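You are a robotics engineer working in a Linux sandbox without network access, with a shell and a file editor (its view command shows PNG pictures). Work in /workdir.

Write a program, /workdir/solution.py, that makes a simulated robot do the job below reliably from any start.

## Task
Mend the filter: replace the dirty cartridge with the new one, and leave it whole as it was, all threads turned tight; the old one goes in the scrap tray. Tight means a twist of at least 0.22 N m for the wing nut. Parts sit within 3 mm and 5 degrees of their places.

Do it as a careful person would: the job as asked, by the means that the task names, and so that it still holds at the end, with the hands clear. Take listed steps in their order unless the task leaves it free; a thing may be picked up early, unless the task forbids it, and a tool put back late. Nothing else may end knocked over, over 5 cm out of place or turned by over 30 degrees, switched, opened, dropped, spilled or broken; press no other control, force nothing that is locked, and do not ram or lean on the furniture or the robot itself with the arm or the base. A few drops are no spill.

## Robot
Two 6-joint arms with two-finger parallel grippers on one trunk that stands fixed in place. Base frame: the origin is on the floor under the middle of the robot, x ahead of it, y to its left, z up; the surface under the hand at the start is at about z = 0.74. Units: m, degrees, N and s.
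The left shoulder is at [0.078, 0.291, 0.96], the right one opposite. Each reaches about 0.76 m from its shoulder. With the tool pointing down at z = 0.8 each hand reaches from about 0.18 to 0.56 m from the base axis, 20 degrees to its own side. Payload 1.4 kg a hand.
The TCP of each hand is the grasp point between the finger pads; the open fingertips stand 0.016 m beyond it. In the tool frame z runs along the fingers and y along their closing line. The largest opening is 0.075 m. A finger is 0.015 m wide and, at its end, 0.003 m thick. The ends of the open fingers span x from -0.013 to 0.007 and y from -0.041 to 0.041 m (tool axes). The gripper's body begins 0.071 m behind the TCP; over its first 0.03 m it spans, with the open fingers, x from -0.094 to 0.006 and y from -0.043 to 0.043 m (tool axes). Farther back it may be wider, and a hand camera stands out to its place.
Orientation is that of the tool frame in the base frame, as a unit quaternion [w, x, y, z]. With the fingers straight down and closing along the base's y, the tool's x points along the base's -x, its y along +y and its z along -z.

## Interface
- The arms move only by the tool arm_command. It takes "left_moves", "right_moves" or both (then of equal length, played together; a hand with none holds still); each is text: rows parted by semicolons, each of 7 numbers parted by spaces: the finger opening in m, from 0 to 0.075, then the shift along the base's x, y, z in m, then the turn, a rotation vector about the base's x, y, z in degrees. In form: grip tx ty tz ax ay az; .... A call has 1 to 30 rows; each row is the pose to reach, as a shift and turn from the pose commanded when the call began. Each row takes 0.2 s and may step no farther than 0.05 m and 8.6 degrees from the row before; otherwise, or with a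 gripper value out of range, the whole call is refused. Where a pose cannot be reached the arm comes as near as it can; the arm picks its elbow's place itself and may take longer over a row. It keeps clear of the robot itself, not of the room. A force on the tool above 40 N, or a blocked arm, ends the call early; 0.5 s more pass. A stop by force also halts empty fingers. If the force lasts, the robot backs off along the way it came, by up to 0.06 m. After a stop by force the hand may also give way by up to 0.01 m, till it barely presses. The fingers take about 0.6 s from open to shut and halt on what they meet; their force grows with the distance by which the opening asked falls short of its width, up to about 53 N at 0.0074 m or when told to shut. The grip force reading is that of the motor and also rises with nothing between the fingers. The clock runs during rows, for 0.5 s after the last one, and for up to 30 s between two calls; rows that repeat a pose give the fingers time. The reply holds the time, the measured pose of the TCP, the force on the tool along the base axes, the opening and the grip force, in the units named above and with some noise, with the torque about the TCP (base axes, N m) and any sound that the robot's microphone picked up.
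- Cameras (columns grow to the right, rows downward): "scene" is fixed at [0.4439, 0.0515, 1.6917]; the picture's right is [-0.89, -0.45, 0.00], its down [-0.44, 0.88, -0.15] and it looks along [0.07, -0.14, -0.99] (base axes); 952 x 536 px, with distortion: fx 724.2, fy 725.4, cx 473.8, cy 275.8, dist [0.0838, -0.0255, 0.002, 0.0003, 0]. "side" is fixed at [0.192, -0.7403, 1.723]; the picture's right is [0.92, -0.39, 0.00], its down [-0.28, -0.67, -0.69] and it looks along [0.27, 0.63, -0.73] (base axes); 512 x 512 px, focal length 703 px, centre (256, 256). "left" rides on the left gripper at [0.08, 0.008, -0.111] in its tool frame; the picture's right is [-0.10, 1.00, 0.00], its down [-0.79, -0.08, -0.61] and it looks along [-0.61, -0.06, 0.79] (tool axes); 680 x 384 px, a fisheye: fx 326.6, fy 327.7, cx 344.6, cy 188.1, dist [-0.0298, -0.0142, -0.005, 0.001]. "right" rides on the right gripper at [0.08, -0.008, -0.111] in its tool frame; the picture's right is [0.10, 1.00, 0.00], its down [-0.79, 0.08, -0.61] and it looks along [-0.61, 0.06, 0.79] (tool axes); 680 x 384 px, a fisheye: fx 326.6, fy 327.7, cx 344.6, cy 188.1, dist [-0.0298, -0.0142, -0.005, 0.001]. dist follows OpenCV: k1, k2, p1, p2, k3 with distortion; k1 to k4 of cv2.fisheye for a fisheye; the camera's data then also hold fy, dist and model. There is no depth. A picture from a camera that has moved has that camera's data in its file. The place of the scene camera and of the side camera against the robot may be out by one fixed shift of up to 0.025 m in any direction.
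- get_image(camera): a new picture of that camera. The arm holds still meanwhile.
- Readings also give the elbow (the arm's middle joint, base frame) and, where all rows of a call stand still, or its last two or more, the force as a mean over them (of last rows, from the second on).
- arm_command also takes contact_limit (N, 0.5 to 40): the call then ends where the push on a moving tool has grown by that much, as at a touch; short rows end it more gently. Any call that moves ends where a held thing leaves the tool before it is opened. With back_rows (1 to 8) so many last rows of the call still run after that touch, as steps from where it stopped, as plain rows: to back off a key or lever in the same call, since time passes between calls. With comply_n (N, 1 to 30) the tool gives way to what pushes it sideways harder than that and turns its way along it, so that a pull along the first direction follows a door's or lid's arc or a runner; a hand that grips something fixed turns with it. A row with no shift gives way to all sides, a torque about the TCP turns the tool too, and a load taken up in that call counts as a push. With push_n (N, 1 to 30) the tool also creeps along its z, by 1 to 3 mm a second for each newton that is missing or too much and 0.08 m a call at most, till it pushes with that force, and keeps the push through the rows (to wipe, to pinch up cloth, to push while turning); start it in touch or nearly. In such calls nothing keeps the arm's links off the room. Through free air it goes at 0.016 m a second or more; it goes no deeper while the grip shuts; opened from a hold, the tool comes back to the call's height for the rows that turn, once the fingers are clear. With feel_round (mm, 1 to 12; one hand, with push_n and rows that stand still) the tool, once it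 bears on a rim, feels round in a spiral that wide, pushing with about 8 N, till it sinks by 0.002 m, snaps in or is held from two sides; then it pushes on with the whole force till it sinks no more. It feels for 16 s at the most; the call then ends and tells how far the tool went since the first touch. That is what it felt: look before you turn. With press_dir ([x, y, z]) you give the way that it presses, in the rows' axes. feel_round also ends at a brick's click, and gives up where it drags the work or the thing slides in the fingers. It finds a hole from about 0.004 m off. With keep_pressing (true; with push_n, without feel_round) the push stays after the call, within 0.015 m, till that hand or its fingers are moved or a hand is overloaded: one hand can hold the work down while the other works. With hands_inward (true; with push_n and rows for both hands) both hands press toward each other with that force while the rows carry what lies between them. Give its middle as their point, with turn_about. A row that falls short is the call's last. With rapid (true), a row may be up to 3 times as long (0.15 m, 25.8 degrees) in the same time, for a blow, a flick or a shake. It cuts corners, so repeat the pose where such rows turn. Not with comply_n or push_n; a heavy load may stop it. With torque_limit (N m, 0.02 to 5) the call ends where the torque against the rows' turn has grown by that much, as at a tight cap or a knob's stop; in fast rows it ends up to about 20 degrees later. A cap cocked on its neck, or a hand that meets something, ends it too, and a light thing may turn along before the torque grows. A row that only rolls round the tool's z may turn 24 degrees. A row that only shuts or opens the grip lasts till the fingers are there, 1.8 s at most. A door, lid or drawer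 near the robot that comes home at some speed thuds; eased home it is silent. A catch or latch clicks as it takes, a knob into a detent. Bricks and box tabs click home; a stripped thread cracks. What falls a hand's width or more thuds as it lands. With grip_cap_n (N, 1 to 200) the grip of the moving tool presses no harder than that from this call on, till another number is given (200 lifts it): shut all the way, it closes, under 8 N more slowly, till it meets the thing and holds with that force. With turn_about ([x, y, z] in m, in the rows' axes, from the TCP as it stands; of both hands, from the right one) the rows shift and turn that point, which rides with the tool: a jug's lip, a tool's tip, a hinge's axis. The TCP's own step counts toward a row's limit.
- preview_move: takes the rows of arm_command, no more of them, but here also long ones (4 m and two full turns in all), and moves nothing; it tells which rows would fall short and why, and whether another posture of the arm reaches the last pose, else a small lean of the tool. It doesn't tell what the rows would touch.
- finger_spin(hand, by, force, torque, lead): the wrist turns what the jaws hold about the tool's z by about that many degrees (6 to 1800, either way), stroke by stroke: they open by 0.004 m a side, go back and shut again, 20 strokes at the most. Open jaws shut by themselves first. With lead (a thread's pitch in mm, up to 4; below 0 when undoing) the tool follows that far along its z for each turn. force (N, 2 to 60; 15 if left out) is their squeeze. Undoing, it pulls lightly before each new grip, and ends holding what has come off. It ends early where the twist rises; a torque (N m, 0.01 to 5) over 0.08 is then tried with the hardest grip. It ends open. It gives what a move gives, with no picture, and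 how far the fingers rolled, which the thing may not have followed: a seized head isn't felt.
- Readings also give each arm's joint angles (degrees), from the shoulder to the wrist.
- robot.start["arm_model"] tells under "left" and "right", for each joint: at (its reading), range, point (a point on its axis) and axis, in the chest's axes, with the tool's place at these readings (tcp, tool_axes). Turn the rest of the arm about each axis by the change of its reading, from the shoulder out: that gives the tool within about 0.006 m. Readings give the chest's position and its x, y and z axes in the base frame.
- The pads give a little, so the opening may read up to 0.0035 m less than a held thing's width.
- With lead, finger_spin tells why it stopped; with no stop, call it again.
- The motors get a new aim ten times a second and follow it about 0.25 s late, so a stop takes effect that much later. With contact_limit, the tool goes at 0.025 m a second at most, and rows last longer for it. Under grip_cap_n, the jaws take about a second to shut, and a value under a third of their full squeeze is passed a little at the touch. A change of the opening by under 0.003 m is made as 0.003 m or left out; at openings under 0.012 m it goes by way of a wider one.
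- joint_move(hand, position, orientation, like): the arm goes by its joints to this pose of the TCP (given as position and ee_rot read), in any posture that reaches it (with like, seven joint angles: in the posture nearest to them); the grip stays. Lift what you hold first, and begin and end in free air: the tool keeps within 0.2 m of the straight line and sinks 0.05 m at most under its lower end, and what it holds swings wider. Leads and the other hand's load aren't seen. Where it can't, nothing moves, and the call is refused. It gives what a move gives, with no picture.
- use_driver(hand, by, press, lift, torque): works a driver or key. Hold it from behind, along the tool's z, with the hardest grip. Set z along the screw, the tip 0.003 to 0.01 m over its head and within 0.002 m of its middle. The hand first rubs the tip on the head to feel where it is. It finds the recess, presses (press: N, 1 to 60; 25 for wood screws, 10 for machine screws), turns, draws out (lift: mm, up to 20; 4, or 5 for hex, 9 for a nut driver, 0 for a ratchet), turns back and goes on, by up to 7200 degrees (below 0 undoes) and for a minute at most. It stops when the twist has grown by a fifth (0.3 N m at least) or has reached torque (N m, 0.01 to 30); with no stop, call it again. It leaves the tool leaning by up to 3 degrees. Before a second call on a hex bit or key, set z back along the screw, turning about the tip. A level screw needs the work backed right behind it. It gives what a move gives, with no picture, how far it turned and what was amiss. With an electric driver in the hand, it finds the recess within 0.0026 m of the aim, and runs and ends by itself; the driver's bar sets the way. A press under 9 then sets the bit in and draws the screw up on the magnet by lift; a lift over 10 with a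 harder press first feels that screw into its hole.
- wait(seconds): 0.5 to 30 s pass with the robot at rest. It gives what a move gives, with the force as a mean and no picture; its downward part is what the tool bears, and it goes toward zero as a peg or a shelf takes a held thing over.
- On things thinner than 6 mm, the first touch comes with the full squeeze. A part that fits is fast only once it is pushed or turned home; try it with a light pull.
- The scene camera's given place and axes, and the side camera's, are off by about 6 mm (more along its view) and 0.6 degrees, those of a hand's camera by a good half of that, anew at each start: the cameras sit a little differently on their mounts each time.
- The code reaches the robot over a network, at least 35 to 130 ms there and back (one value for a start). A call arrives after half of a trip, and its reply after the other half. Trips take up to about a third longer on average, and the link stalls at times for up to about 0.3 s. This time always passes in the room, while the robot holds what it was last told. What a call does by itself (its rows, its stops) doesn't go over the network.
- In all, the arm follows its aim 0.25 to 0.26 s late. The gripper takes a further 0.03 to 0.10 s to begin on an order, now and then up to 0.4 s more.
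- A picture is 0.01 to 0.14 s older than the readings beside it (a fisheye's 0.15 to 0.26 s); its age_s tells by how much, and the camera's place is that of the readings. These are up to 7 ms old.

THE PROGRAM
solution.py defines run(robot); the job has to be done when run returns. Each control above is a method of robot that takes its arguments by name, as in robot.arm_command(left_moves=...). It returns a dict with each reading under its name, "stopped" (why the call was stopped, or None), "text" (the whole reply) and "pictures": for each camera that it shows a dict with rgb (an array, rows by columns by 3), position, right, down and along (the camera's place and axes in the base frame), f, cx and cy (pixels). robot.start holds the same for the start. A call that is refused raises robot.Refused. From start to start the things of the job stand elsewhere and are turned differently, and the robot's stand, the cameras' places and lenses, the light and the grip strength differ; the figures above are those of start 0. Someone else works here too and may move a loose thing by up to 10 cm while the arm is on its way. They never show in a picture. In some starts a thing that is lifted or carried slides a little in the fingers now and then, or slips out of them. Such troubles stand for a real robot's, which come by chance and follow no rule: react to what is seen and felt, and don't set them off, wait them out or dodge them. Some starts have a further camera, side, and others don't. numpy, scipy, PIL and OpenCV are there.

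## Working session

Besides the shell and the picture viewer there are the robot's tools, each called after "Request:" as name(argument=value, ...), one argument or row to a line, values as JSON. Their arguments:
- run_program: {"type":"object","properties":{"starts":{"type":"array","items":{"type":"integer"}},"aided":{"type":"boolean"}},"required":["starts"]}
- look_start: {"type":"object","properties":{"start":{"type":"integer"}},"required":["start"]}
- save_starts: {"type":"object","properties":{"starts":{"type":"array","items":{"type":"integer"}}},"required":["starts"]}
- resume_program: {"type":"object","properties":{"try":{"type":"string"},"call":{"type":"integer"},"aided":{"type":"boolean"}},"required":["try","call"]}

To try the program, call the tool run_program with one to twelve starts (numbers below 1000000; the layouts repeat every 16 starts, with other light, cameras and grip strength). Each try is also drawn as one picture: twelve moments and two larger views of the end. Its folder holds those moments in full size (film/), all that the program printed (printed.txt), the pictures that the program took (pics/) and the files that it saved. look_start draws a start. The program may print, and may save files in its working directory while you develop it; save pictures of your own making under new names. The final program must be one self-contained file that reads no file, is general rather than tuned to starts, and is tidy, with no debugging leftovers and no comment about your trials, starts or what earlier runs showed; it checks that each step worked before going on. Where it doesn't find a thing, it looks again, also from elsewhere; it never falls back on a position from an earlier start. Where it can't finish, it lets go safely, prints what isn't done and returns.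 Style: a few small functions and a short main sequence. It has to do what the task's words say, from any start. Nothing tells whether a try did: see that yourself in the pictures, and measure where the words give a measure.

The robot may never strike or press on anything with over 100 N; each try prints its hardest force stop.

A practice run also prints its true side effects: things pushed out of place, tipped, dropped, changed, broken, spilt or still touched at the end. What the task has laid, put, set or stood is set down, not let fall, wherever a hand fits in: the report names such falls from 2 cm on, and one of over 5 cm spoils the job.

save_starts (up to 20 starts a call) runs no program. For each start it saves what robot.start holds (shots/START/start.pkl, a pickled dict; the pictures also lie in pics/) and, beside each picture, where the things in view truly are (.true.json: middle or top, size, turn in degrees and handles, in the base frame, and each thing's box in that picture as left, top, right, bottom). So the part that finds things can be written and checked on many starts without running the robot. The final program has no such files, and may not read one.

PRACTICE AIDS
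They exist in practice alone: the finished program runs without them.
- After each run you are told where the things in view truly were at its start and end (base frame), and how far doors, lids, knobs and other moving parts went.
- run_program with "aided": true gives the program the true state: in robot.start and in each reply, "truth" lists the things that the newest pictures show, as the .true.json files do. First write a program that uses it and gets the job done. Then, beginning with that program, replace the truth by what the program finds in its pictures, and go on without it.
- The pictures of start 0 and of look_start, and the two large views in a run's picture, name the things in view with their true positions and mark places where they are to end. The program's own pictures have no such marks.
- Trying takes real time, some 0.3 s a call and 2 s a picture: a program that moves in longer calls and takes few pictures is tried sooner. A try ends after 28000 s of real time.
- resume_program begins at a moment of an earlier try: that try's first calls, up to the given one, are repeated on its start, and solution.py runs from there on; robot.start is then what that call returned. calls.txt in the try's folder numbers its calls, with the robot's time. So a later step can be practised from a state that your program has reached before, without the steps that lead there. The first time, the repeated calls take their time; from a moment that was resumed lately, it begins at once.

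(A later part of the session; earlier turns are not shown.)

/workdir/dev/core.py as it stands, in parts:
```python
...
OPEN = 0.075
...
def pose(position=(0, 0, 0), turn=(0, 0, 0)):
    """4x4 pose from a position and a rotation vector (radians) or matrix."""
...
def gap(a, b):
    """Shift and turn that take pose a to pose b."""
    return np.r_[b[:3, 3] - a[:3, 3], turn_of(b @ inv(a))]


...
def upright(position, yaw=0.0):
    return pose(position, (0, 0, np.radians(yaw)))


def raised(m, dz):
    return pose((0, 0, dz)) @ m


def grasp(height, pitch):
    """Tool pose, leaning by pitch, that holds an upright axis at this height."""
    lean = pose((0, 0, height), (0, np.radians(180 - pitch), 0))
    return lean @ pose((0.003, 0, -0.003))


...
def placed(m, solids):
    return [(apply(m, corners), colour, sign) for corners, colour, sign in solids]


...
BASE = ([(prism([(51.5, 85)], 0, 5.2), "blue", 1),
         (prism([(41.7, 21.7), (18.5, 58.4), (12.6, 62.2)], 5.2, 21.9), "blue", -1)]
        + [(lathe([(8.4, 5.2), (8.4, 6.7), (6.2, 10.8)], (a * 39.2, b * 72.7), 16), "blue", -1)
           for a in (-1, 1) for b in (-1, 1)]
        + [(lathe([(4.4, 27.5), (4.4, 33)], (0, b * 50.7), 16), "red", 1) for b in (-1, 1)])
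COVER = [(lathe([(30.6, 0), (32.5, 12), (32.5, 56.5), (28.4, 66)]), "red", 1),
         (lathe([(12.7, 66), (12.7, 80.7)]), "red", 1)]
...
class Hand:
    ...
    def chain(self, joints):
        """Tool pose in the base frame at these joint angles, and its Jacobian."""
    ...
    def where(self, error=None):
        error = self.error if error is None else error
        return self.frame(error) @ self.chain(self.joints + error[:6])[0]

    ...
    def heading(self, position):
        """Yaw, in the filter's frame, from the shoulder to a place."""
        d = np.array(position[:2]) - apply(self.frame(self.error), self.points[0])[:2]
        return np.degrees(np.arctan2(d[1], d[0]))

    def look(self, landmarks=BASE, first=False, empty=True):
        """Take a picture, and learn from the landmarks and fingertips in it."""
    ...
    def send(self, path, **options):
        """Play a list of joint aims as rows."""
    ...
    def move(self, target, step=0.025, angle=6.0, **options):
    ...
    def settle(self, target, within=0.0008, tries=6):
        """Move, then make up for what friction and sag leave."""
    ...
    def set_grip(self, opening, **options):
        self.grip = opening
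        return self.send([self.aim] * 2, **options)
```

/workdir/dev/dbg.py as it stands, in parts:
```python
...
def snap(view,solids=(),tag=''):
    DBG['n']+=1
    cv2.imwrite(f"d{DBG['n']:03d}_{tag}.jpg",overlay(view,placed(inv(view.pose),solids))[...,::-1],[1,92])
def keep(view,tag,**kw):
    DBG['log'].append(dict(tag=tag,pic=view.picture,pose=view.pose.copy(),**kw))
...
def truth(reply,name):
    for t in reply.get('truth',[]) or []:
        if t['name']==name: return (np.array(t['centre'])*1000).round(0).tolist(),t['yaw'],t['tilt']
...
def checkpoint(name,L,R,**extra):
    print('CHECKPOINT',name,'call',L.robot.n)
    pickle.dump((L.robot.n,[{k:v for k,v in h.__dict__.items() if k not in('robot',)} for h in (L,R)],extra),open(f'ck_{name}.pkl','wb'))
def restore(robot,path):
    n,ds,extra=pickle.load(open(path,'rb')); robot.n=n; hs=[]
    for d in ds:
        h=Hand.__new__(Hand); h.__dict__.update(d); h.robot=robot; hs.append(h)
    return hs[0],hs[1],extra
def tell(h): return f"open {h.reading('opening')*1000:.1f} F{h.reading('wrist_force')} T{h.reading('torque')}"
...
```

```bash
cd /workdir/dev; ls -la; cat core.py
```

```text
total 228
drwxr-xr-x 3 agent agent   4096 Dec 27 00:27 .
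drwxr-xr-x 8 agent agent   4096 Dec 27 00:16 ..
drwxr-xr-x 2 agent agent   4096 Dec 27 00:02 __pycache__
-rw-r--r-- 1 agent agent   1616 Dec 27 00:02 base.py
-rw-r--r-- 1 agent agent   3546 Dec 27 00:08 calib.py
-rw-r--r-- 1 agent agent   1743 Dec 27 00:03 cam.py
-rw-r--r-- 1 agent agent  17946 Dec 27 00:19 core.py
-rw-r--r-- 1 agent agent   2489 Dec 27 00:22 dbg.py
-rw-r--r-- 1 agent agent   2182 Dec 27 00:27 exp.py
-rw-r--r-- 1 agent agent   2415 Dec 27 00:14 fing.py
-rw-r--r-- 1 agent agent   1277 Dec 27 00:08 joff.py
-rw-r--r-- 1 agent agent   1728 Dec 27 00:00 kin.py
-rwxr-xr-x 1 agent agent    116 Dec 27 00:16 mk.sh
-rw-r--r-- 1 agent agent    757 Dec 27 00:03 mont.py
-rw-r--r-- 1 agent agent 145195 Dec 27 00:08 poses.pkl
-rw-r--r-- 1 agent agent    364 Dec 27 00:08 shape.pkl
-rw-r--r-- 1 agent agent   3541 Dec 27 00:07 track.py
import cv2
import numpy as np
from scipy import ndimage
from scipy.spatial import ConvexHull
from scipy.spatial.transform import Rotation

inv = np.linalg.inv
MM = 0.001
TABLE_Z = 0.74
OPEN = 0.075


class Trouble(Exception):
    """A step did not work."""


# ---------------------------------------------------------------- poses

def pose(position=(0, 0, 0), turn=(0, 0, 0)):
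    """4x4 pose from a position and a rotation vector (radians) or matrix."""
    m = np.eye(4)
    turn = np.array(turn, float)
    m[:3, :3] = cv2.Rodrigues(turn)[0] if turn.ndim == 1 else turn
    m[:3, 3] = position
    return m


def nudge(x):
    return pose(x[:3], x[3:6])


def turn_of(m):
    return Rotation.from_matrix(m[:3, :3]).as_rotvec()


def gap(a, b):
    """Shift and turn that take pose a to pose b."""
    return np.r_[b[:3, 3] - a[:3, 3], turn_of(b @ inv(a))]


def shifted(m, d):
    """Pose m moved by a shift and turned about its own origin."""
    return pose(m[:3, 3] + d[:3], pose(turn=d[3:])[:3, :3] @ m[:3, :3])


def apply(m, points):
    return np.asarray(points) @ m[:3, :3].T + m[:3, 3]


def upright(position, yaw=0.0):
    return pose(position, (0, 0, np.radians(yaw)))


def raised(m, dz):
    return pose((0, 0, dz)) @ m


def grasp(height, pitch):
    """Tool pose, leaning by pitch, that holds an upright axis at this height."""
    lean = pose((0, 0, height), (0, np.radians(180 - pitch), 0))
    return lean @ pose((0.003, 0, -0.003))


# ---------------------------------------------------------------- shapes

def lathe(profile, centre=(0, 0), n=40):
    """Corners of a round body from (radius, height) pairs in mm."""
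    a = np.arange(n) * 2 * np.pi / n
    return MM * np.vstack([np.c_[centre[0] + r * np.cos(a), centre[1] + r * np.sin(a), np.full(n, z)]
                           for r, z in profile])


def prism(corners, z0, z1):
    """Corners of a prism that is symmetric in x and y, from one quadrant in mm."""
    return MM * np.array([[a * x, b * y, z] for x, y in corners
                          for a in (-1, 1) for b in (-1, 1) for z in (z0, z1)])


def placed(m, solids):
    return [(apply(m, corners), colour, sign) for corners, colour, sign in solids]


def fingers(opening):
    tip = MM * np.array([[6.4, 0, 16.8], [-4.2, 0, 16.8], [6.4, 2.8, 16.8], [-4.2, 2.8, 16.8],
                         [-13.1, 0, 8], [6.9, 0.6, -12], [-29.2, 0.6, -12], [6.9, 7.5, -12]])
    return [((tip + [0, opening / 2, 0]) * [1, s, 1], "grey", -1) for s in (-1, 1)]


BASE = ([(prism([(51.5, 85)], 0, 5.2), "blue", 1),
         (prism([(41.7, 21.7), (18.5, 58.4), (12.6, 62.2)], 5.2, 21.9), "blue", -1)]
        + [(lathe([(8.4, 5.2), (8.4, 6.7), (6.2, 10.8)], (a * 39.2, b * 72.7), 16), "blue", -1)
           for a in (-1, 1) for b in (-1, 1)]
        + [(lathe([(4.4, 27.5), (4.4, 33)], (0, b * 50.7), 16), "red", 1) for b in (-1, 1)])
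COVER = [(lathe([(30.6, 0), (32.5, 12), (32.5, 56.5), (28.4, 66)]), "red", 1),
         (lathe([(12.7, 66), (12.7, 80.7)]), "red", 1)]
WING = [(8, 3), (16, 5.5), (20, 16), (18, 20), (13, 20), (8, 12)]
NUT = ([(lathe([(9.5, 0), (7.5, 12)], n=24), "yellow", 1)]
       + [(MM * np.array([[x, s * y, z] for y, z in WING for x in (-2, 2)]), "yellow", 1) for s in (-1, 1)])


# ---------------------------------------------------------------- pictures

class View:
    """One picture with its lens, its pose and its colour channels."""
    LEAST = {"blue": 0.08, "red": 0.15, "yellow": 0.12}

    def __init__(self, picture):
        axes = np.array([picture["right"], picture["down"], picture["along"]]).T
        self.pose = pose(picture["position"], Rotation.from_matrix(axes).as_matrix())
        self.focal = np.array([picture["f"], picture.get("fy", picture["f"])])
        self.centre = np.array([picture["cx"], picture["cy"]])
        self.fisheye = picture.get("model") == "fisheye"
        self.dist = np.array(picture.get("dist", np.zeros(5)), float)
        rgb = picture["rgb"].astype(np.float32)
        total = rgb.sum(2) + 1
        plain = (total > 150) & (rgb.max(2) < 245) & (np.ptp(rgb, axis=2) < 0.09 * total)
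        if plain.sum() > 1000:
            rgb *= 110 / np.median(total[plain]) / np.median(rgb[plain] / total[plain, None], axis=0)
        self.rgb = rgb
        r, g, b = np.moveaxis(rgb, -1, 0)
        yellow = np.maximum(g - b, 0)
        self.channel = {"blue": np.maximum(b - r, 0), "red": np.maximum(r - g - yellow, 0),
                        "yellow": yellow, "grey": rgb.mean(2)}
        self.total = cv2.GaussianBlur(rgb.sum(2), (0, 0), 1) + 15

    def mask(self, colour):
        return cv2.GaussianBlur(self.channel[colour], (0, 0), 0.8) > self.LEAST[colour] * self.total

    def lens(self, points):
        """Pixels of points given in the camera's frame."""
        x, y, z = np.moveaxis(points, -1, 0)
        k = self.dist
        if self.fisheye:
            r = np.hypot(x, y) + 1e-12
            t = np.arctan2(r, z)
            gain = t * np.polyval([k[3], k[2], k[1], k[0], 1], t * t) / r
            u, v = x * gain, y * gain
        else:
            x, y = x / z, y / z
            r2 = np.minimum(x * x + y * y, 1.5)
            gain = np.polyval([k[4], k[1], k[0], 1], r2)
            u = x * gain + 2 * k[2] * x * y + k[3] * (r2 + 2 * x * x)
            v = y * gain + k[2] * (r2 + 2 * y * y) + 2 * k[3] * x * y
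        return np.stack([u, v], -1) * self.focal + self.centre

    def outline(self, corners):
        """Points along a convex body's outline: blend of corners, pixel, outward normal."""
        middle = corners.mean(0) / np.linalg.norm(corners.mean(0))
        across = np.cross(middle, [0, 1, 0])
        flat = np.c_[corners @ across, corners @ np.cross(middle, across)]
        first = ConvexHull(flat / np.maximum(corners @ middle, 1e-3)[:, None]).vertices
        second = np.roll(first, -1)
        length = np.linalg.norm(self.lens(corners[first]) - self.lens(corners[second]), axis=1) + 1e-9
        start = np.r_[0, np.cumsum(length)]
        along = np.linspace(0, start[-1], int(np.clip(start[-1] / 2, 4, 600)) + 2)[1:-1]
        i = np.searchsorted(start, along) - 1
        first, second, t = first[i], second[i], ((along - start[i]) / length[i])[:, None]

        def blend(c, ahead=0.0):
            return self.lens(c[first] * (1 - t - ahead) + c[second] * (t + ahead))

        pixels = blend(corners)
        normal = (blend(corners, 0.01) - pixels)[:, ::-1] * [1, -1]
        normal /= np.linalg.norm(normal, axis=1)[:, None] + 1e-12
        return blend, pixels, normal * np.sign(np.sum(normal * (pixels - pixels.mean(0))))

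    def edges(self, colour, sign, pixels, normal, reach):
        """Distance along each normal to the colour's edge, and whether there is one."""
        steps = np.arange(-reach - 3, reach + 3.01, 0.5)
        where = (pixels[:, None] + steps[None, :, None] * normal[:, None]).astype(np.float32)
        value, total = (cv2.remap(image, where[..., 0], where[..., 1], cv2.INTER_LINEAR, borderValue=np.nan)
                        for image in (self.channel[colour], self.total))
        slope = np.nan_to_num(-2 * sign * ndimage.gaussian_filter1d(value, 2, axis=1, order=1))
        row, k = np.arange(len(slope)), slope[:, 6:-6].argmax(1) + 6
        a, b, c = slope[row, k - 1], slope[row, k], slope[row, k + 1]
        found = (b > 3) & (b >= a) & (b >= c) & np.isfinite(value).all(1)
        if colour in self.LEAST:
            inner, outer = ((value / total)[row, k + s * sign] for s in (-5, 5))
            found &= (inner > self.LEAST[colour]) & (outer < 0.45 * inner)
        return steps[k] + 0.25 * (a - c) / np.minimum(a - 2 * b + c, -1e-6), found

    def offset(self, solids, reach):
        """Shift in pixels that best lays the solids (camera frame) over their colours."""
        label = np.zeros(self.total.shape, np.uint8)
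        colours = sorted({colour for _, colour, _ in solids})
        for corners, colour, sign in solids:
            area = np.round(self.outline(corners)[1]).astype(np.int32)
            cv2.fillPoly(label, [area], (colours.index(colour) + 1) * (sign > 0))
        score = sum(cv2.matchTemplate(np.pad(self.mask(colour) * np.float32(2) - 1, reach),
                                      (label == i + 1).astype(np.float32), cv2.TM_CCORR)
                    for i, colour in enumerate(colours))
        return np.array(np.unravel_index(score.argmax(), score.shape))[::-1] - reach

    def overlap(self, solids):
        """Pixels of the solids (camera frame) that have their colour, less those that have not."""
        score = 0
        for colour in {colour for _, colour, _ in solids}:
            area = np.zeros(self.total.shape, np.uint8)
            for corners in [corners for corners, other, _ in solids if other == colour]:
                cv2.fillPoly(area, [np.round(self.outline(corners)[1]).astype(np.int32)], 1)
            score += np.sum(self.mask(colour)[area > 0] * 2 - 1)
        return score

    def from_above(self, mask, height, centre, half, step=0.002):
        """The mask laid on a level plane, and the place of each of its cells."""
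        ticks = np.arange(-half, half, step)
        x, y = np.meshgrid(centre[0] + ticks, centre[1] + ticks)
        points = np.dstack([x, y, np.full_like(x, height)])
        where = self.lens(apply(inv(self.pose), points)).astype(np.float32)
        return cv2.remap(mask.astype(np.float32), where[..., 0], where[..., 1], cv2.INTER_LINEAR), points


def fit(view, model, cov, reaches=(10, 6, 4, 2, 2), offset=None):
    """Parameters, near zero within cov, that lay the outlines of model(x) on the picture's edges.

    Returns them with their covariance and the number of outline points that found their edge.
    """
    x, prior = np.zeros(len(cov)), inv(cov)
    for reach in reaches:
        varied = [model(x + 1e-5 * e) for e in np.eye(len(x))]
        slopes, misses = [], []
        for i, (corners, colour, sign) in enumerate(model(x)):
            blend, pixels, normal = view.outline(corners)
            shift = np.zeros(2) if offset is None else offset
            miss, found = view.edges(colour, sign, pixels + shift, normal, reach)
            slope = np.array([np.sum((blend(v[i][0]) - pixels) * normal, 1) for v in varied]).T / 1e-5
            slopes.append(slope[found])
            misses.append((miss + normal @ shift)[found])
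        slope, miss = np.vstack(slopes), np.concatenate(misses)
        weight = np.ones(len(miss))
        for _ in range(8):
            info = prior + slope.T @ (slope * weight[:, None]) / 2
            step = np.linalg.solve(info, slope.T @ (weight * miss) / 2 - prior @ x)
            weight = 1 / (1 + ((miss - slope @ step) / max(1, reach / 2)) ** 2) ** 2
        x, offset = x + step, None
    return x, inv(info), weight.sum()


def spread(*pairs):
    """Diagonal covariance from (standard deviation, count) pairs."""
    return np.diag(np.concatenate([np.full(n, s * s) for s, n in pairs]))


def rectangles(view, mask, height, centre, half):
    """Centre, long side, short side and yaw of the short side of each patch of a mask."""
    plan, points = view.from_above(mask, height, centre, half)
    label, count = ndimage.label(ndimage.binary_closing(plan > 0.5, iterations=2))
    for i in range(1, count + 1):
        middle, (a, b), angle = cv2.minAreaRect(points[label == i][:, :2].astype(np.float32))
        yield np.array(middle), max(a, b), min(a, b), (angle + (90 if a > b else 0) + 90) % 180 - 90


def find_plate(view):
    for middle, long, short, yaw in rectangles(view, view.mask("blue"), TABLE_Z + 0.005, (0.45, 0), 0.5):
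        if abs(long - 0.17) < 0.015 and abs(short - 0.103) < 0.012:
            return upright((*middle, TABLE_Z), yaw)


# ---------------------------------------------------------------- hands

class Hand:
    """An arm that learns, from its camera, where it truly is in the filter's frame.

    Its error has 18 numbers: joint offsets, the filter's place and the camera's seat.
    """

    def __init__(self, robot, side):
        self.robot, self.side, self.grip = robot, side, OPEN
        model, chest = robot.start["arm_model"][side], np.array(robot.start["chest position"])
        used = [i for i, (low, high) in enumerate(model["range"]) if high > low]
        self.zero, self.range = (np.radians(model[key])[used] for key in ("at", "range"))
        self.points, self.axes = np.array(model["point"])[used] + chest, np.array(model["axis"])[used]
        self.axes /= np.linalg.norm(self.axes, axis=1)[:, None]
        self.tool = pose(chest + model["tcp"], Rotation.from_matrix(np.array(model["tool_axes"]).T).as_matrix())
        self.joints = self.zero
        self.note(robot.start)
        self.aim = self.joints
        self.seat = inv(self.chain(self.joints)[0]) @ View(robot.start["pictures"][side]).pose
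        self.site = np.eye(4)
        self.error = np.zeros(18)
        self.cov = spread((0.012, 3), (0.06, 1), (0.025, 2), (0.03, 3), (0.006, 2), (0.05, 1),
                          (0.0025, 2), (0.005, 1), (0.006, 3))

    def chain(self, joints):
        """Tool pose in the base frame at these joint angles, and its Jacobian."""
        m, points, axes = np.eye(4), [], []
        for point, axis, angle in zip(self.points, self.axes, joints - self.zero):
            points.append(apply(m, point))
            axes.append(m[:3, :3] @ axis)
            m = m @ pose(point, axis * angle) @ pose(-point)
        m = m @ self.tool
        return m, np.vstack([np.cross(axes, m[:3, 3] - points).T, np.transpose(axes)])

    def solve(self, target, joints):
        """Joint angles for a tool pose in the base frame, and how far they miss it."""
        scale = np.array([1, 1, 1, 0.2, 0.2, 0.2])
        for _ in range(40):
            m, jacobian = self.chain(joints)
            miss, jacobian = gap(m, target) * scale, jacobian * scale[:, None]
            if np.linalg.norm(miss) < 1e-5:
                break
            step = np.linalg.solve(jacobian.T @ jacobian + 1e-5 * np.eye(6), jacobian.T @ miss)
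            joints = np.clip(joints + np.clip(step, -0.3, 0.3), self.range[:, 0] - 0.1, self.range[:, 1] + 0.1)
        return joints, np.linalg.norm(miss)

    def note(self, reply):
        self.reply = reply
        w, *v = self.reading("ee_rot")
        self.joints = self.solve(pose(self.reading("position"), Rotation.from_quat([*v, w]).as_matrix()),
                                 self.joints)[0]
        return reply

    def reading(self, name):
        return np.array(self.reply[f"{self.side}_{name}"])

    def frame(self, error):
        """The base frame, seen from the filter's."""
        return nudge(error[6:12]) @ inv(self.site)

    def where(self, error=None):
        error = self.error if error is None else error
        return self.frame(error) @ self.chain(self.joints + error[:6])[0]

    def camera(self, error):
        return self.where(error) @ self.seat @ nudge(error[12:])

    def heading(self, position):
        """Yaw, in the filter's frame, from the shoulder to a place."""
        d = np.array(position[:2]) - apply(self.frame(self.error), self.points[0])[:2]
        return np.degrees(np.arctan2(d[1], d[0]))

    def look(self, landmarks=BASE, first=False, empty=True):
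        """Take a picture, and learn from the landmarks and fingertips in it."""
        view = View(self.robot.get_image(camera=self.side)["pictures"][self.side])
        self.joints = self.solve(view.pose @ inv(self.seat), self.joints)[0]
        tips = fingers(self.reading("opening")) if empty and not first else []

        def model(x):
            error = self.error + x
            return placed(inv(self.camera(error)), landmarks) + placed(inv(self.seat @ nudge(error[12:])), tips)

        cov = self.cov + spread((0.0012, 6), (0.0004, 3), (0, 9))
        offset = view.offset(model(np.zeros(18)), 90) if first else None
        x, cov, view.support = fit(view, model, cov, (14, 10, 6, 4, 2, 2), offset)
        self.error, self.cov = self.error + x, cov
        view.pose = self.camera(self.error)
        return view

    def joints_for(self, target, joints):
        true, miss = self.solve(inv(self.frame(self.error)) @ target, joints + self.error[:6])
        if miss > 0.002:
            raise Trouble(f"the {self.side} hand does not reach {target[:3, 3].round(3)}")
        return true - self.error[:6]

    def send(self, path, **options):
        """Play a list of joint aims as rows."""
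        start = self.chain(self.aim)[0]
        rows = [gap(start, self.chain(q)[0]) * [1, 1, 1, *np.degrees([1, 1, 1])] for q in path]
        text = ";".join(" ".join(f"{v:.5f}" for v in (self.grip, *row)) for row in rows)
        self.note(self.robot.arm_command(**{f"{self.side}_moves": text}, **options))
        self.aim = self.joints if self.reply["stopped"] else path[-1]
        return self.reply["stopped"]

    def move(self, target, step=0.025, angle=6.0, **options):
        start, joints = self.where(), self.joints
        d = gap(start, target)
        n = int(np.ceil(max(np.linalg.norm(d[:3]) / step, np.degrees(np.linalg.norm(d[3:])) / angle, 1)))
        path = [joints := self.joints_for(shifted(start, d * k / n), joints) for k in range(1, n + 1)]
        for i in range(0, n, 29):
            stopped = self.send(path[i:i + 29] + path[i:i + 29][-1:], **options)
            if stopped:
                return stopped

    def settle(self, target, within=0.0008, tries=6):
        """Move, then make up for what friction and sag leave."""
        self.move(target)
        for _ in range(tries):
            miss = gap(self.where(), target)
            if np.linalg.norm(miss[:3]) < within and np.linalg.norm(miss[3:]) < 0.012:
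                break
            self.send([self.aim + 0.7 * (self.joints_for(target, self.joints) - self.joints)] * 2)

    def set_grip(self, opening, **options):
        self.grip = opening
        return self.send([self.aim] * 2, **options)
```

```bash
cd /workdir/dev; cat dbg.py; cat exp.py; cat mk.sh; cat mont.py; ls ../runs; ls ../runs/008_start0 ../runs/008_start0/pics; cat ../runs/008_start0/printed.txt
```

```text
# ---- development harness (not part of the final program)
import pickle, time
np.set_printoptions(precision=2,suppress=True,linewidth=200)
DBG=dict(n=0,log=[],truth={})
def overlay(view,solids,z=2):
    o=cv2.resize(np.clip(view.rgb*1.25,0,255).astype(np.uint8),None,fx=z,fy=z,interpolation=cv2.INTER_CUBIC)
    for c,col,sg in solids:
        _,uv,n=view.outline(c); d,ok=view.edges(col,sg,uv,n,2)
        for u,dd,k in zip(uv,d,ok):
            if abs(u).max()<2000: cv2.circle(o,tuple(np.round((u+.5)*z-.5).astype(int)),0,((0,255,0) if abs(dd)<0.8 else (255,255,0)) if k else (0,160,255),1)
    return o
def snap(view,solids=(),tag=''):
    DBG['n']+=1
    cv2.imwrite(f"d{DBG['n']:03d}_{tag}.jpg",overlay(view,placed(inv(view.pose),solids))[...,::-1],[1,92])
def keep(view,tag,**kw):
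    DBG['log'].append(dict(tag=tag,pic=view.picture,pose=view.pose.copy(),**kw))
_vi=View.__init__
def _vinit(self,picture):
    _vi(self,picture); self.picture=picture
View.__init__=_vinit
def truth(reply,name):
    for t in reply.get('truth',[]) or []:
        if t['name']==name: return (np.array(t['centre'])*1000).round(0).tolist(),t['yaw'],t['tilt']
def dump(): pickle.dump(DBG['log'],open('log.pkl','wb'))
class Proxy:
    def __init__(s,robot,n=0): s.r=robot; s.start=robot.start; s.Refused=robot.Refused; s.n=n; s.truth={}
    def __getattr__(s,name):
        def call(**kw):
            s.n+=1; r=getattr(s.r,name)(**kw)
            for t in r.get('truth',[]) or []: s.truth[t['name']]=t
            extra=[l for l in r['text'].split('\n') if not l.startswith(('left','right','chest','clock','taken','truth'))]
            if extra or r.get('stopped'): print('     #',s.n,name,r.get('stopped'),extra)
            return r
        return call
    def t(s,name):
        t=s.truth.get(name)
        return t and (name,(np.array(t['centre'])*1000).round(0).tolist(),t['yaw'],t['tilt'])
def checkpoint(name,L,R,**extra):
    print('CHECKPOINT',name,'call',L.robot.n)
    pickle.dump((L.robot.n,[{k:v for k,v in h.__dict__.items() if k not in('robot',)} for h in (L,R)],extra),open(f'ck_{name}.pkl','wb'))
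def restore(robot,path):
    n,ds,extra=pickle.load(open(path,'rb')); robot.n=n; hs=[]
    for d in ds:
        h=Hand.__new__(Hand); h.__dict__.update(d); h.robot=robot; hs.append(h)
    return hs[0],hs[1],extra
def tell(h): return f"open {h.reading('opening')*1000:.1f} F{h.reading('wrist_force')} T{h.reading('torque')}"
def run(robot):
    try: main(Proxy(robot))
    finally: dump()
def main(robot):
    L,R,ex=restore(robot,'/workdir/runs/007_start0/ck_off.pkl')
    marks=BASE+placed(pose((0,0,0.03)),COVER)
    def stand(p,yaw,back,h,pitch): return upright(p,yaw)@pose((-back,0,0))@grasp(h,pitch)
    O=(0,0,0); y0=L.heading(O)
    L.move(raised(L.where(),0.025),step=0.005); v=L.look(marks,empty=False); snap(v,marks,'nutup'); keep(v,'nutup',tool=L.where()); print(robot.t('wing nut'))
    A=(-0.115,0.03,0); ya=L.heading(A)
    L.move(stand(A,ya,0,0.16,22)); L.settle(stand(A,ya,0,0.03,22))
    for h in (0.022,0.018,0.015,0.012,0.009):
        L.move(stand(A,ya,0,h,22)); print(h,gap(L.where(),stand(A,ya,0,h,22))[:3]*1000,tell(L))
    L.send([L.joints]*2); L.set_grip(0.06); L.move(stand(A,ya,0.02,0.06,22)); v=L.look(marks); snap(v,marks,'nutdown'); keep(v,'nutdown'); print(robot.t('wing nut'))
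    L.set_grip(OPEN); L.move(stand(A,ya,0.0,0.16,22)); L.move(stand(O,y0,0.05,0.15,28)); v=L.look(marks); keep(v,'nonut'); snap(v,marks,'nonut')
    L.settle(stand(O,y0,0,0.125,28)); v=L.look(marks); L.settle(stand(O,y0,0,0.105,28)); L.settle(stand(O,y0,0,0.083,28))
    L.set_grip(0,grip_cap_n=40); print('cover',tell(L)); v=L.look(marks,empty=False); snap(v,marks,'covergrip')
    for h in (0.10,0.13,0.16,0.195):
        L.settle(stand(O,y0,0,h,28),within=0.002,tries=1); print(h,gap(L.where(),stand(O,y0,0,h,28))[:3]*1000,tell(L))
        v=L.look(BASE,empty=False); keep(v,'coverup',tool=L.where()); snap(v,BASE,'coverup'); print(robot.t('finned filter cover'))
    B=(-0.21,-0.08,0); yb=L.heading(B)
    L.move(stand(B,yb,0,0.195,28)); L.settle(stand(B,yb,0,0.065,28))
    for h in (0.056,0.052,0.048,0.045):
        L.move(stand(B,yb,0,h,28)); print(h,gap(L.where(),stand(B,yb,0,h,28))[:3]*1000,tell(L))
    L.send([L.joints]*2); L.set_grip(OPEN); L.move(stand(B,yb,0,0.12,28)); L.move(stand(B,yb,0.04,0.16,22)); v=L.look(BASE); keep(v,'coverdown'); snap(v,BASE,'coverdown'); print(robot.t('finned filter cover'))
    for dy,back,h,p in [(0,.07,.16,22),(0,0.05,0.12,22),(0,0.04,0.10,35),(30,0.04,0.15,10)]:
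        L.move(stand(O,y0+dy,back,h,p)); v=L.look(BASE); keep(v,'inside'); snap(v,BASE,'inside')
    print(robot.truth)
    checkpoint('open',L,R)
#!/bin/bash
cd /workdir/dev; cat core.py dbg.py ${1:-exp.py} > ../solution.py; python3 -m py_compile ../solution.py
import sys,cv2,numpy as np,os
# mont.py out ncols scale [crop x0,y0,x1,y1 | -] files...
out,nc,sc,crop=sys.argv[1],int(sys.argv[2]),float(sys.argv[3]),sys.argv[4]
ims=[]
for f in sys.argv[5:]:
    im=cv2.imread(f)
    if crop!='-':
        x0,y0,x1,y1=map(int,crop.split(',')); im=im[y0:y1,x0:x1]
    im=cv2.resize(im,None,fx=sc,fy=sc,interpolation=cv2.INTER_CUBIC if sc>1 else cv2.INTER_AREA)
    cv2.putText(im,os.path.basename(f)[:-4],(3,14),0,0.5,(0,255,255),1)
    ims.append(im)
h=max(i.shape[0] for i in ims); w=max(i.shape[1] for i in ims)
ims=[cv2.copyMakeBorder(i,0,h-i.shape[0],0,w-i.shape[1],0) for i in ims]
while len(ims)%nc: ims.append(np.zeros_like(ims[0]))
cv2.imwrite(out,np.vstack([np.hstack(ims[k:k+nc]) for k in range(0,len(ims),nc)]))
002_start0
003_start0
003_start1
003_start2
005_start0
006_start0
007_start0
008_start0
../runs/008_start0:
calls.txt
d001_nutup.jpg
d002_nutdown.jpg
d003_nonut.jpg
d004_covergrip.jpg
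d005_coverup.jpg
d006_coverup.jpg
d007_coverup.jpg
d008_coverup.jpg
film
film.png
log.pkl
pics
printed.txt
solution.py

../runs/008_start0/pics:
303_left.json
303_left.png
305_left.json
305_left.png
318_left.json
318_left.png
322_left.json
322_left.png
330_left.json
330_left.png
342_left.json
342_left.png
345_left.json
345_left.png
348_left.json
348_left.png
351_left.json
351_left.png
354_left.json
354_left.png
('wing nut', [498.0, 51.0, 894.0], 93.0, 0)
0.022 [ 0.23 -0.05 -2.35] open 38.9 F[-0.4  0.6  0.4] T[0.05 0.   0.02]
0.018 [-0.22 -0.06 -3.14] open 38.9 F[ 0.5 -0.4  0.3] T[ 0.08 -0.01  0.05]
0.015 [-0.38 -0.08 -3.37] open 38.9 F[-0.7  0.1  1.8] T[0.01 0.06 0.05]
0.012 [-0.2   0.3  -6.07] open 38.9 F[-0.5  1.1  5. ] T[0.03 0.08 0.01]
0.009 [-0.46 -0.28 -8.68] open 38.9 F[-2.2  1.3  5.7] T[ 0.06  0.18 -0.01]
('wing nut', [390.0, 81.0, 750.0], 57.0, 0)
cover open 64.4 F[-0.4 -0.2  0. ] T[0.08 0.03 0.01]
0.1 [0.23 0.22 2.67] open 64.4 F[ 0.1 -0.3 -2.8] T[-0.08 -0.02 -0.03]
('finned filter cover', [499.0, 50.0, 826.0], -90.0, 0)
0.13 [ 2.97 -1.24  4.31] open 64.4 F[ 0.3 -0.7 -2.5] T[-0.01 -0.06  0.01]
('finned filter cover', [495.0, 51.0, 855.0], -90.0, 2)
0.16 [ 2.17 -1.64  2.54] open 64.4 F[ 0.7 -0.4 -1.9] T[-0.03  0.03 -0.02]
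('finned filter cover', [496.0, 51.0, 887.0], -90.0, 1)
0.195 [ 1.22 -0.57  2.8 ] open 64.4 F[ 4.8 -2.8 -0.2] T[ 0.    0.03 -0.02]
('finned filter cover', [497.0, 50.0, 921.0], -90.0, 1)
Traceback (most recent call last):
  File "solution.py", line 434, in run
    try: main(Proxy(robot))
         ~~~~^^^^^^^^^^^^^^
  File "solution.py", line 454, in main
    L.move(stand(B,yb,0,0.195,28)); L.settle(stand(B,yb,0,0.065,28))
                                    ~~~~~~~~^^^^^^^^^^^^^^^^^^^^^^^^
  File "solution.py", line 376, in settle
    self.move(target)
    ~~~~~~~~~^^^^^^^^
  File "solution.py", line 370, in move
    stopped = self.send(path[i:i + 29] + path[i:i + 29][-1:], **options)
  File "solution.py", line 360, in send
    self.note(self.robot.arm_command(**{f"{self.side}_moves": text}, **options))
              ~~~~~~~~~~~~~~~~~~~~~~^^^^^^^^^^^^^^^^^^^^^^^^^^^^^^^^^^^^^^^^^^^
  File "solution.py", line 415, in call
    s.n+=1; r=getattr(s.r,name)(**kw)
              ~~~~~~~~~~~~~~~~~^^^^^^
Refused: row 1 steps farther than a row can; nothing moved
```

```bash
cd /workdir/runs/008_start0; python3 ../../dev/mont.py /tmp/m.jpg 2 0.7 - d00*.jpg; tail -30 calls.txt | cut -c1-400
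```

```text
282 457.7 s arm_command
283 458.7 s arm_command
284 459.8 s arm_command
285 460.8 s arm_command
286 461.9 s arm_command
287 462.0 s get_image
288 463.2 s arm_command
289 464.2 s arm_command
290 465.3 s arm_command
291 466.3 s arm_command
292 467.3 s arm_command
293 468.3 s arm_command
294 469.4 s arm_command
295 470.4 s arm_command
296 471.4 s arm_command
297 472.9 s arm_command
298 473.0 s get_image
299 474.3 s arm_command
300 475.3 s arm_command
301 475.4 s get_image
302 476.9 s arm_command
303 477.9 s arm_command
304 478.0 s get_image
305 479.5 s arm_command
306 480.6 s arm_command
307 480.7 s get_image
308 482.2 s arm_command
309 483.2 s arm_command
310 483.3 s get_image
311 485.2 s arm_command
```

View /tmp/m.jpg

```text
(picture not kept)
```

View /workdir/runs/008_start0/film.png

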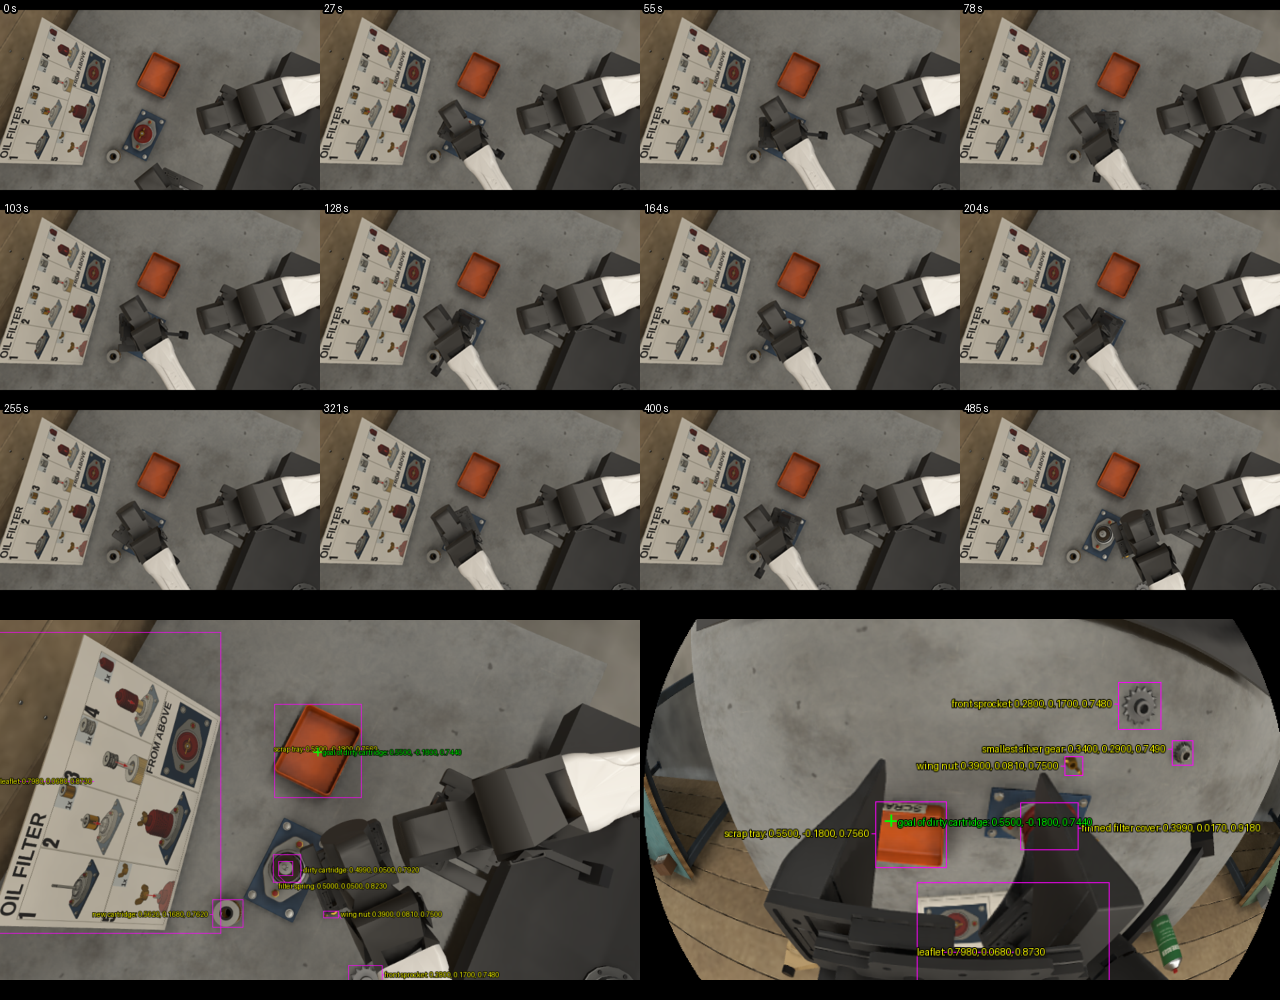

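```bash
cd /workdir/dev; python3 - <<'E'
s=open('core.py').read()
s=s.replace('''        self.aim = self.joints if self.reply["stopped"] else path[-1]
        return self.reply["stopped"]
''','''        short = np.linalg.norm(gap(self.chain(path[-1])[0], self.chain(self.joints)[0])[:3]) > 0.03
        stopped = self.reply["stopped"] or short
        self.aim = self.joints if stopped else path[-1]
        return stopped
''')
open('core.py','w').write(s)
E
cat > exp.py <<'E'
def main(robot):
    L,R,ex=restore(robot,'/workdir/runs/007_start0/ck_off.pkl')
    marks=BASE+placed(pose((0,0,0.03)),COVER)
    def stand(p,yaw,back,h,pitch): return upright(p,yaw)@pose((-back,0,0))@grasp(h,pitch)
    O=(0,0,0); y0=L.heading(O)
    R.site=L.site
    print('R',R.move(stand((-0.18,-0.42,0),-10,0,0.27,10),step=0.04))
    L.move(raised(L.where(),0.025),step=0.005)
    A=(-0.115,0.03,0); ya=L.heading(A)
    L.move(stand(A,ya,0,0.16,22)); L.settle(stand(A,ya,0,0.03,22))
    for h in (0.018,0.013):
        L.move(stand(A,ya,0,h,22)); print(h,gap(L.where(),stand(A,ya,0,h,22))[:3]*1000,tell(L))
    L.send([L.joints]*2); L.set_grip(0.06); L.move(stand(A,ya,0.0,0.06,22))
    L.set_grip(OPEN); L.move(stand(A,ya,0.0,0.16,22)); L.move(stand(O,y0,0.05,0.15,28)); v=L.look(marks)
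    L.settle(stand(O,y0,0,0.125,28)); v=L.look(marks); L.settle(stand(O,y0,0,0.105,28)); L.settle(stand(O,y0,0,0.083,28))
    L.set_grip(0,grip_cap_n=40); print('cover',tell(L))
    for h in (0.10,0.13,0.16,0.195):
        L.settle(stand(O,y0,0,h,28),within=0.002,tries=1)
    B=(-0.19,-0.08,0); yb=L.heading(B)
    print(L.move(stand(B,yb,0,0.195,28))); L.settle(stand(B,yb,0,0.065,28))
    for h in (0.056,0.052,0.048,0.045):
        L.move(stand(B,yb,0,h,28)); print(h,gap(L.where(),stand(B,yb,0,h,28))[:3]*1000,tell(L))
    L.send([L.joints]*2); L.set_grip(OPEN); L.move(stand(B,yb,0,0.12,28)); L.move(stand(B,yb,0.04,0.16,22)); v=L.look(BASE); keep(v,'coverdown'); snap(v,BASE,'coverdown'); print(robot.t('finned filter cover'))
    for dy,back,h,p in [(0,.07,.16,22),(0,0.05,0.12,22),(0,0.04,0.10,35),(0,0.03,0.09,45),(30,0.04,0.15,10)]:
        L.move(stand(O,y0+dy,back,h,p)); v=L.look(BASE); keep(v,'inside'); snap(v,BASE,'inside')
    for k,t in robot.truth.items(): print(t)
    checkpoint('open',L,R)
E
./mk.sh
```

```text
(no output)
```

Request:
resume_program(
  try="runs/007_start0",
  call=261,
  aided=true,
)

```text
start 0: the program ran to its end; ended at 508 s after 65 calls; force stops 0; side effects: none; picture: runs/009_start0/film.png
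truly, at the start (base frame, m): new cartridge middle [0.562, 0.168, 0.762], turned -121.0 degrees; finned filter cover middle [0.5, 0.05, 0.81], turned -90.0 degrees; wing nut middle [0.5, 0.05, 0.861], turned -90.0 degrees; scrap top [0.55, -0.18, 0.744], turned -90.0 degrees; front sprocket middle [0.28, 0.17, 0.748], turned -78.0 degrees; smallest silver gear middle [0.34, 0.29, 0.749], turned -94.0 degrees; scrap tray middle [0.55, -0.18, 0.756], turned -90.0 degrees
truly, at the end (base frame, m): new cartridge middle [0.562, 0.168, 0.762], turned -121.0 degrees; filter spring middle [0.5, 0.05, 0.823], turned -90.0 degrees; finned filter cover middle [0.313, -0.03, 0.78], turned -119.0 degrees; wing nut middle [0.389, 0.081, 0.75], turned 57.0 degrees; dirty cartridge middle [0.499, 0.05, 0.792], turned -90.0 degrees; scrap top [0.55, -0.18, 0.744], turned -90.0 degrees; front sprocket middle [0.28, 0.17, 0.748], turned -78.0 degrees; scrap tray middle [0.55, -0.18, 0.756], turned -90.0 degrees; smallest silver gear middle [0.34, 0.29, 0.749], turned -94.0 degrees; leaflet middle [0.798, 0.068, 0.873], turned -76.0 degrees
R None
0.018 [ 0.12  0.85 -3.07] open 38.9 F[0.  0.4 0.7] T[ 0.01  0.02 -0.01]
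0.013 [ 0.15  0.73 -5.4 ] open 38.9 F[-2.1  1.   4. ] T[-0.01  0.08  0.01]
cover open 64.4 F[ 1.  -2.5  1.6] T[0.16 0.09 0.06]
None
0.056 [ 1.4  -1.33 -0.65] open 64.4 F[ 0.6 -1.   3. ] T[0.21 0.13 0.01]
0.052 [ 1.04 -1.52 -4.14] open 64.4 F[-0.8  1.4  4.5] T[0.18 0.18 0.02]
0.048 [-0.11  0.09 -7.92] open 64.4 F[-1.3  1.9  5.3] T[0.23 0.23 0.02]
0.045 [ -1.2    2.82 -10.58] open 64.4 F[-1.3  2.   7.8] T[ 0.2   0.28 -0.04]
('finned filter cover', [313.0, -30.0, 780.0], -119.0, 0)
{'name': 'new cartridge', 'centre': [0.562, 0.168, 0.762], 'size': [0.047, 0.047, 0.044], 'yaw': -121.0, 'tilt': 0, 'foot_top_z': [0.74, 0.784]}
{'name': 'finned filter cover', 'centre': [0.313, -0.03, 0.78], 'size': [0.065, 0.065, 0.081], 'yaw': -119.0, 'tilt': 0, 'foot_top_z': [0.74, 0.821]}
{'name': 'wing nut', 'centre': [0.389, 0.081, 0.75], 'size': [0.04, 0.019, 0.02], 'yaw': 57.0, 'tilt': 0, 'foot_top_z': [0.74, 0.76]}
{'name': 'scrap', 'top': [0.55, -0.18, 0.744], 'size': [0.144, 0.114], 'yaw': -90.0}
{'name': 'scrap tray', 'centre': [0.55, -0.18, 0.756], 'size': [0.15, 0.12, 0.032], 'yaw': -90.0, 'tilt': 0, 'foot_top_z': [0.74, 0.772]}
{'name': 'front sprocket', 'centre': [0.28, 0.17, 0.748], 'size': [0.063, 0.062, 0.016], 'yaw': -78.0, 'tilt': 0, 'foot_top_z': [0.74, 0.756]}
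{'name': 'leaflet', 'centre': [0.798, 0.068, 0.873], 'size': [0.42, 0.193, 0.265], 'yaw': -76.0, 'tilt': 0, 'foot_top_z': [0.74, 1.005]}
{'name': 'smallest silver gear', 'centre': [0.34, 0.29, 0.749], 'size': [0.04, 0.039, 0.018], 'yaw': -94.0, 'tilt': 0, 'foot_top_z': [0.74, 0.758]}
{'name': 'filter spring', 'centre': [0.5, 0.05, 0.823], 'size': [0.024, 0.024, 0.018], 'yaw': -90.0, 'tilt': 0, 'foot_top_z': [0.814, 0.832]}
{'name': 'dirty cartridge', 'centre': [0.499, 0.05, 0.792], 'size': [0.047, 0.047, 0.044], 'yaw': -90.0, 'tilt': 0, 'foot_top_z': [0.77, 0.814]}
CHECKPOINT open call 326
```

```bash
cd /workdir/runs/009_start0; python3 ../../dev/mont.py /tmp/m.jpg 2 0.7 - d00*.jpg; python3 - <<'E'
import cv2,glob
fs=sorted(glob.glob('pics/*left.png'))
print(fs)
E
python3 ../../dev/mont.py /tmp/m2.png 3 3 240,20,450,220 $(ls pics/*left.png | tail -5)
```

```text
['pics/304_left.png', 'pics/318_left.png', 'pics/324_left.png', 'pics/361_left.png', 'pics/363_left.png', 'pics/365_left.png', 'pics/367_left.png', 'pics/369_left.png', 'pics/372_left.png']
```

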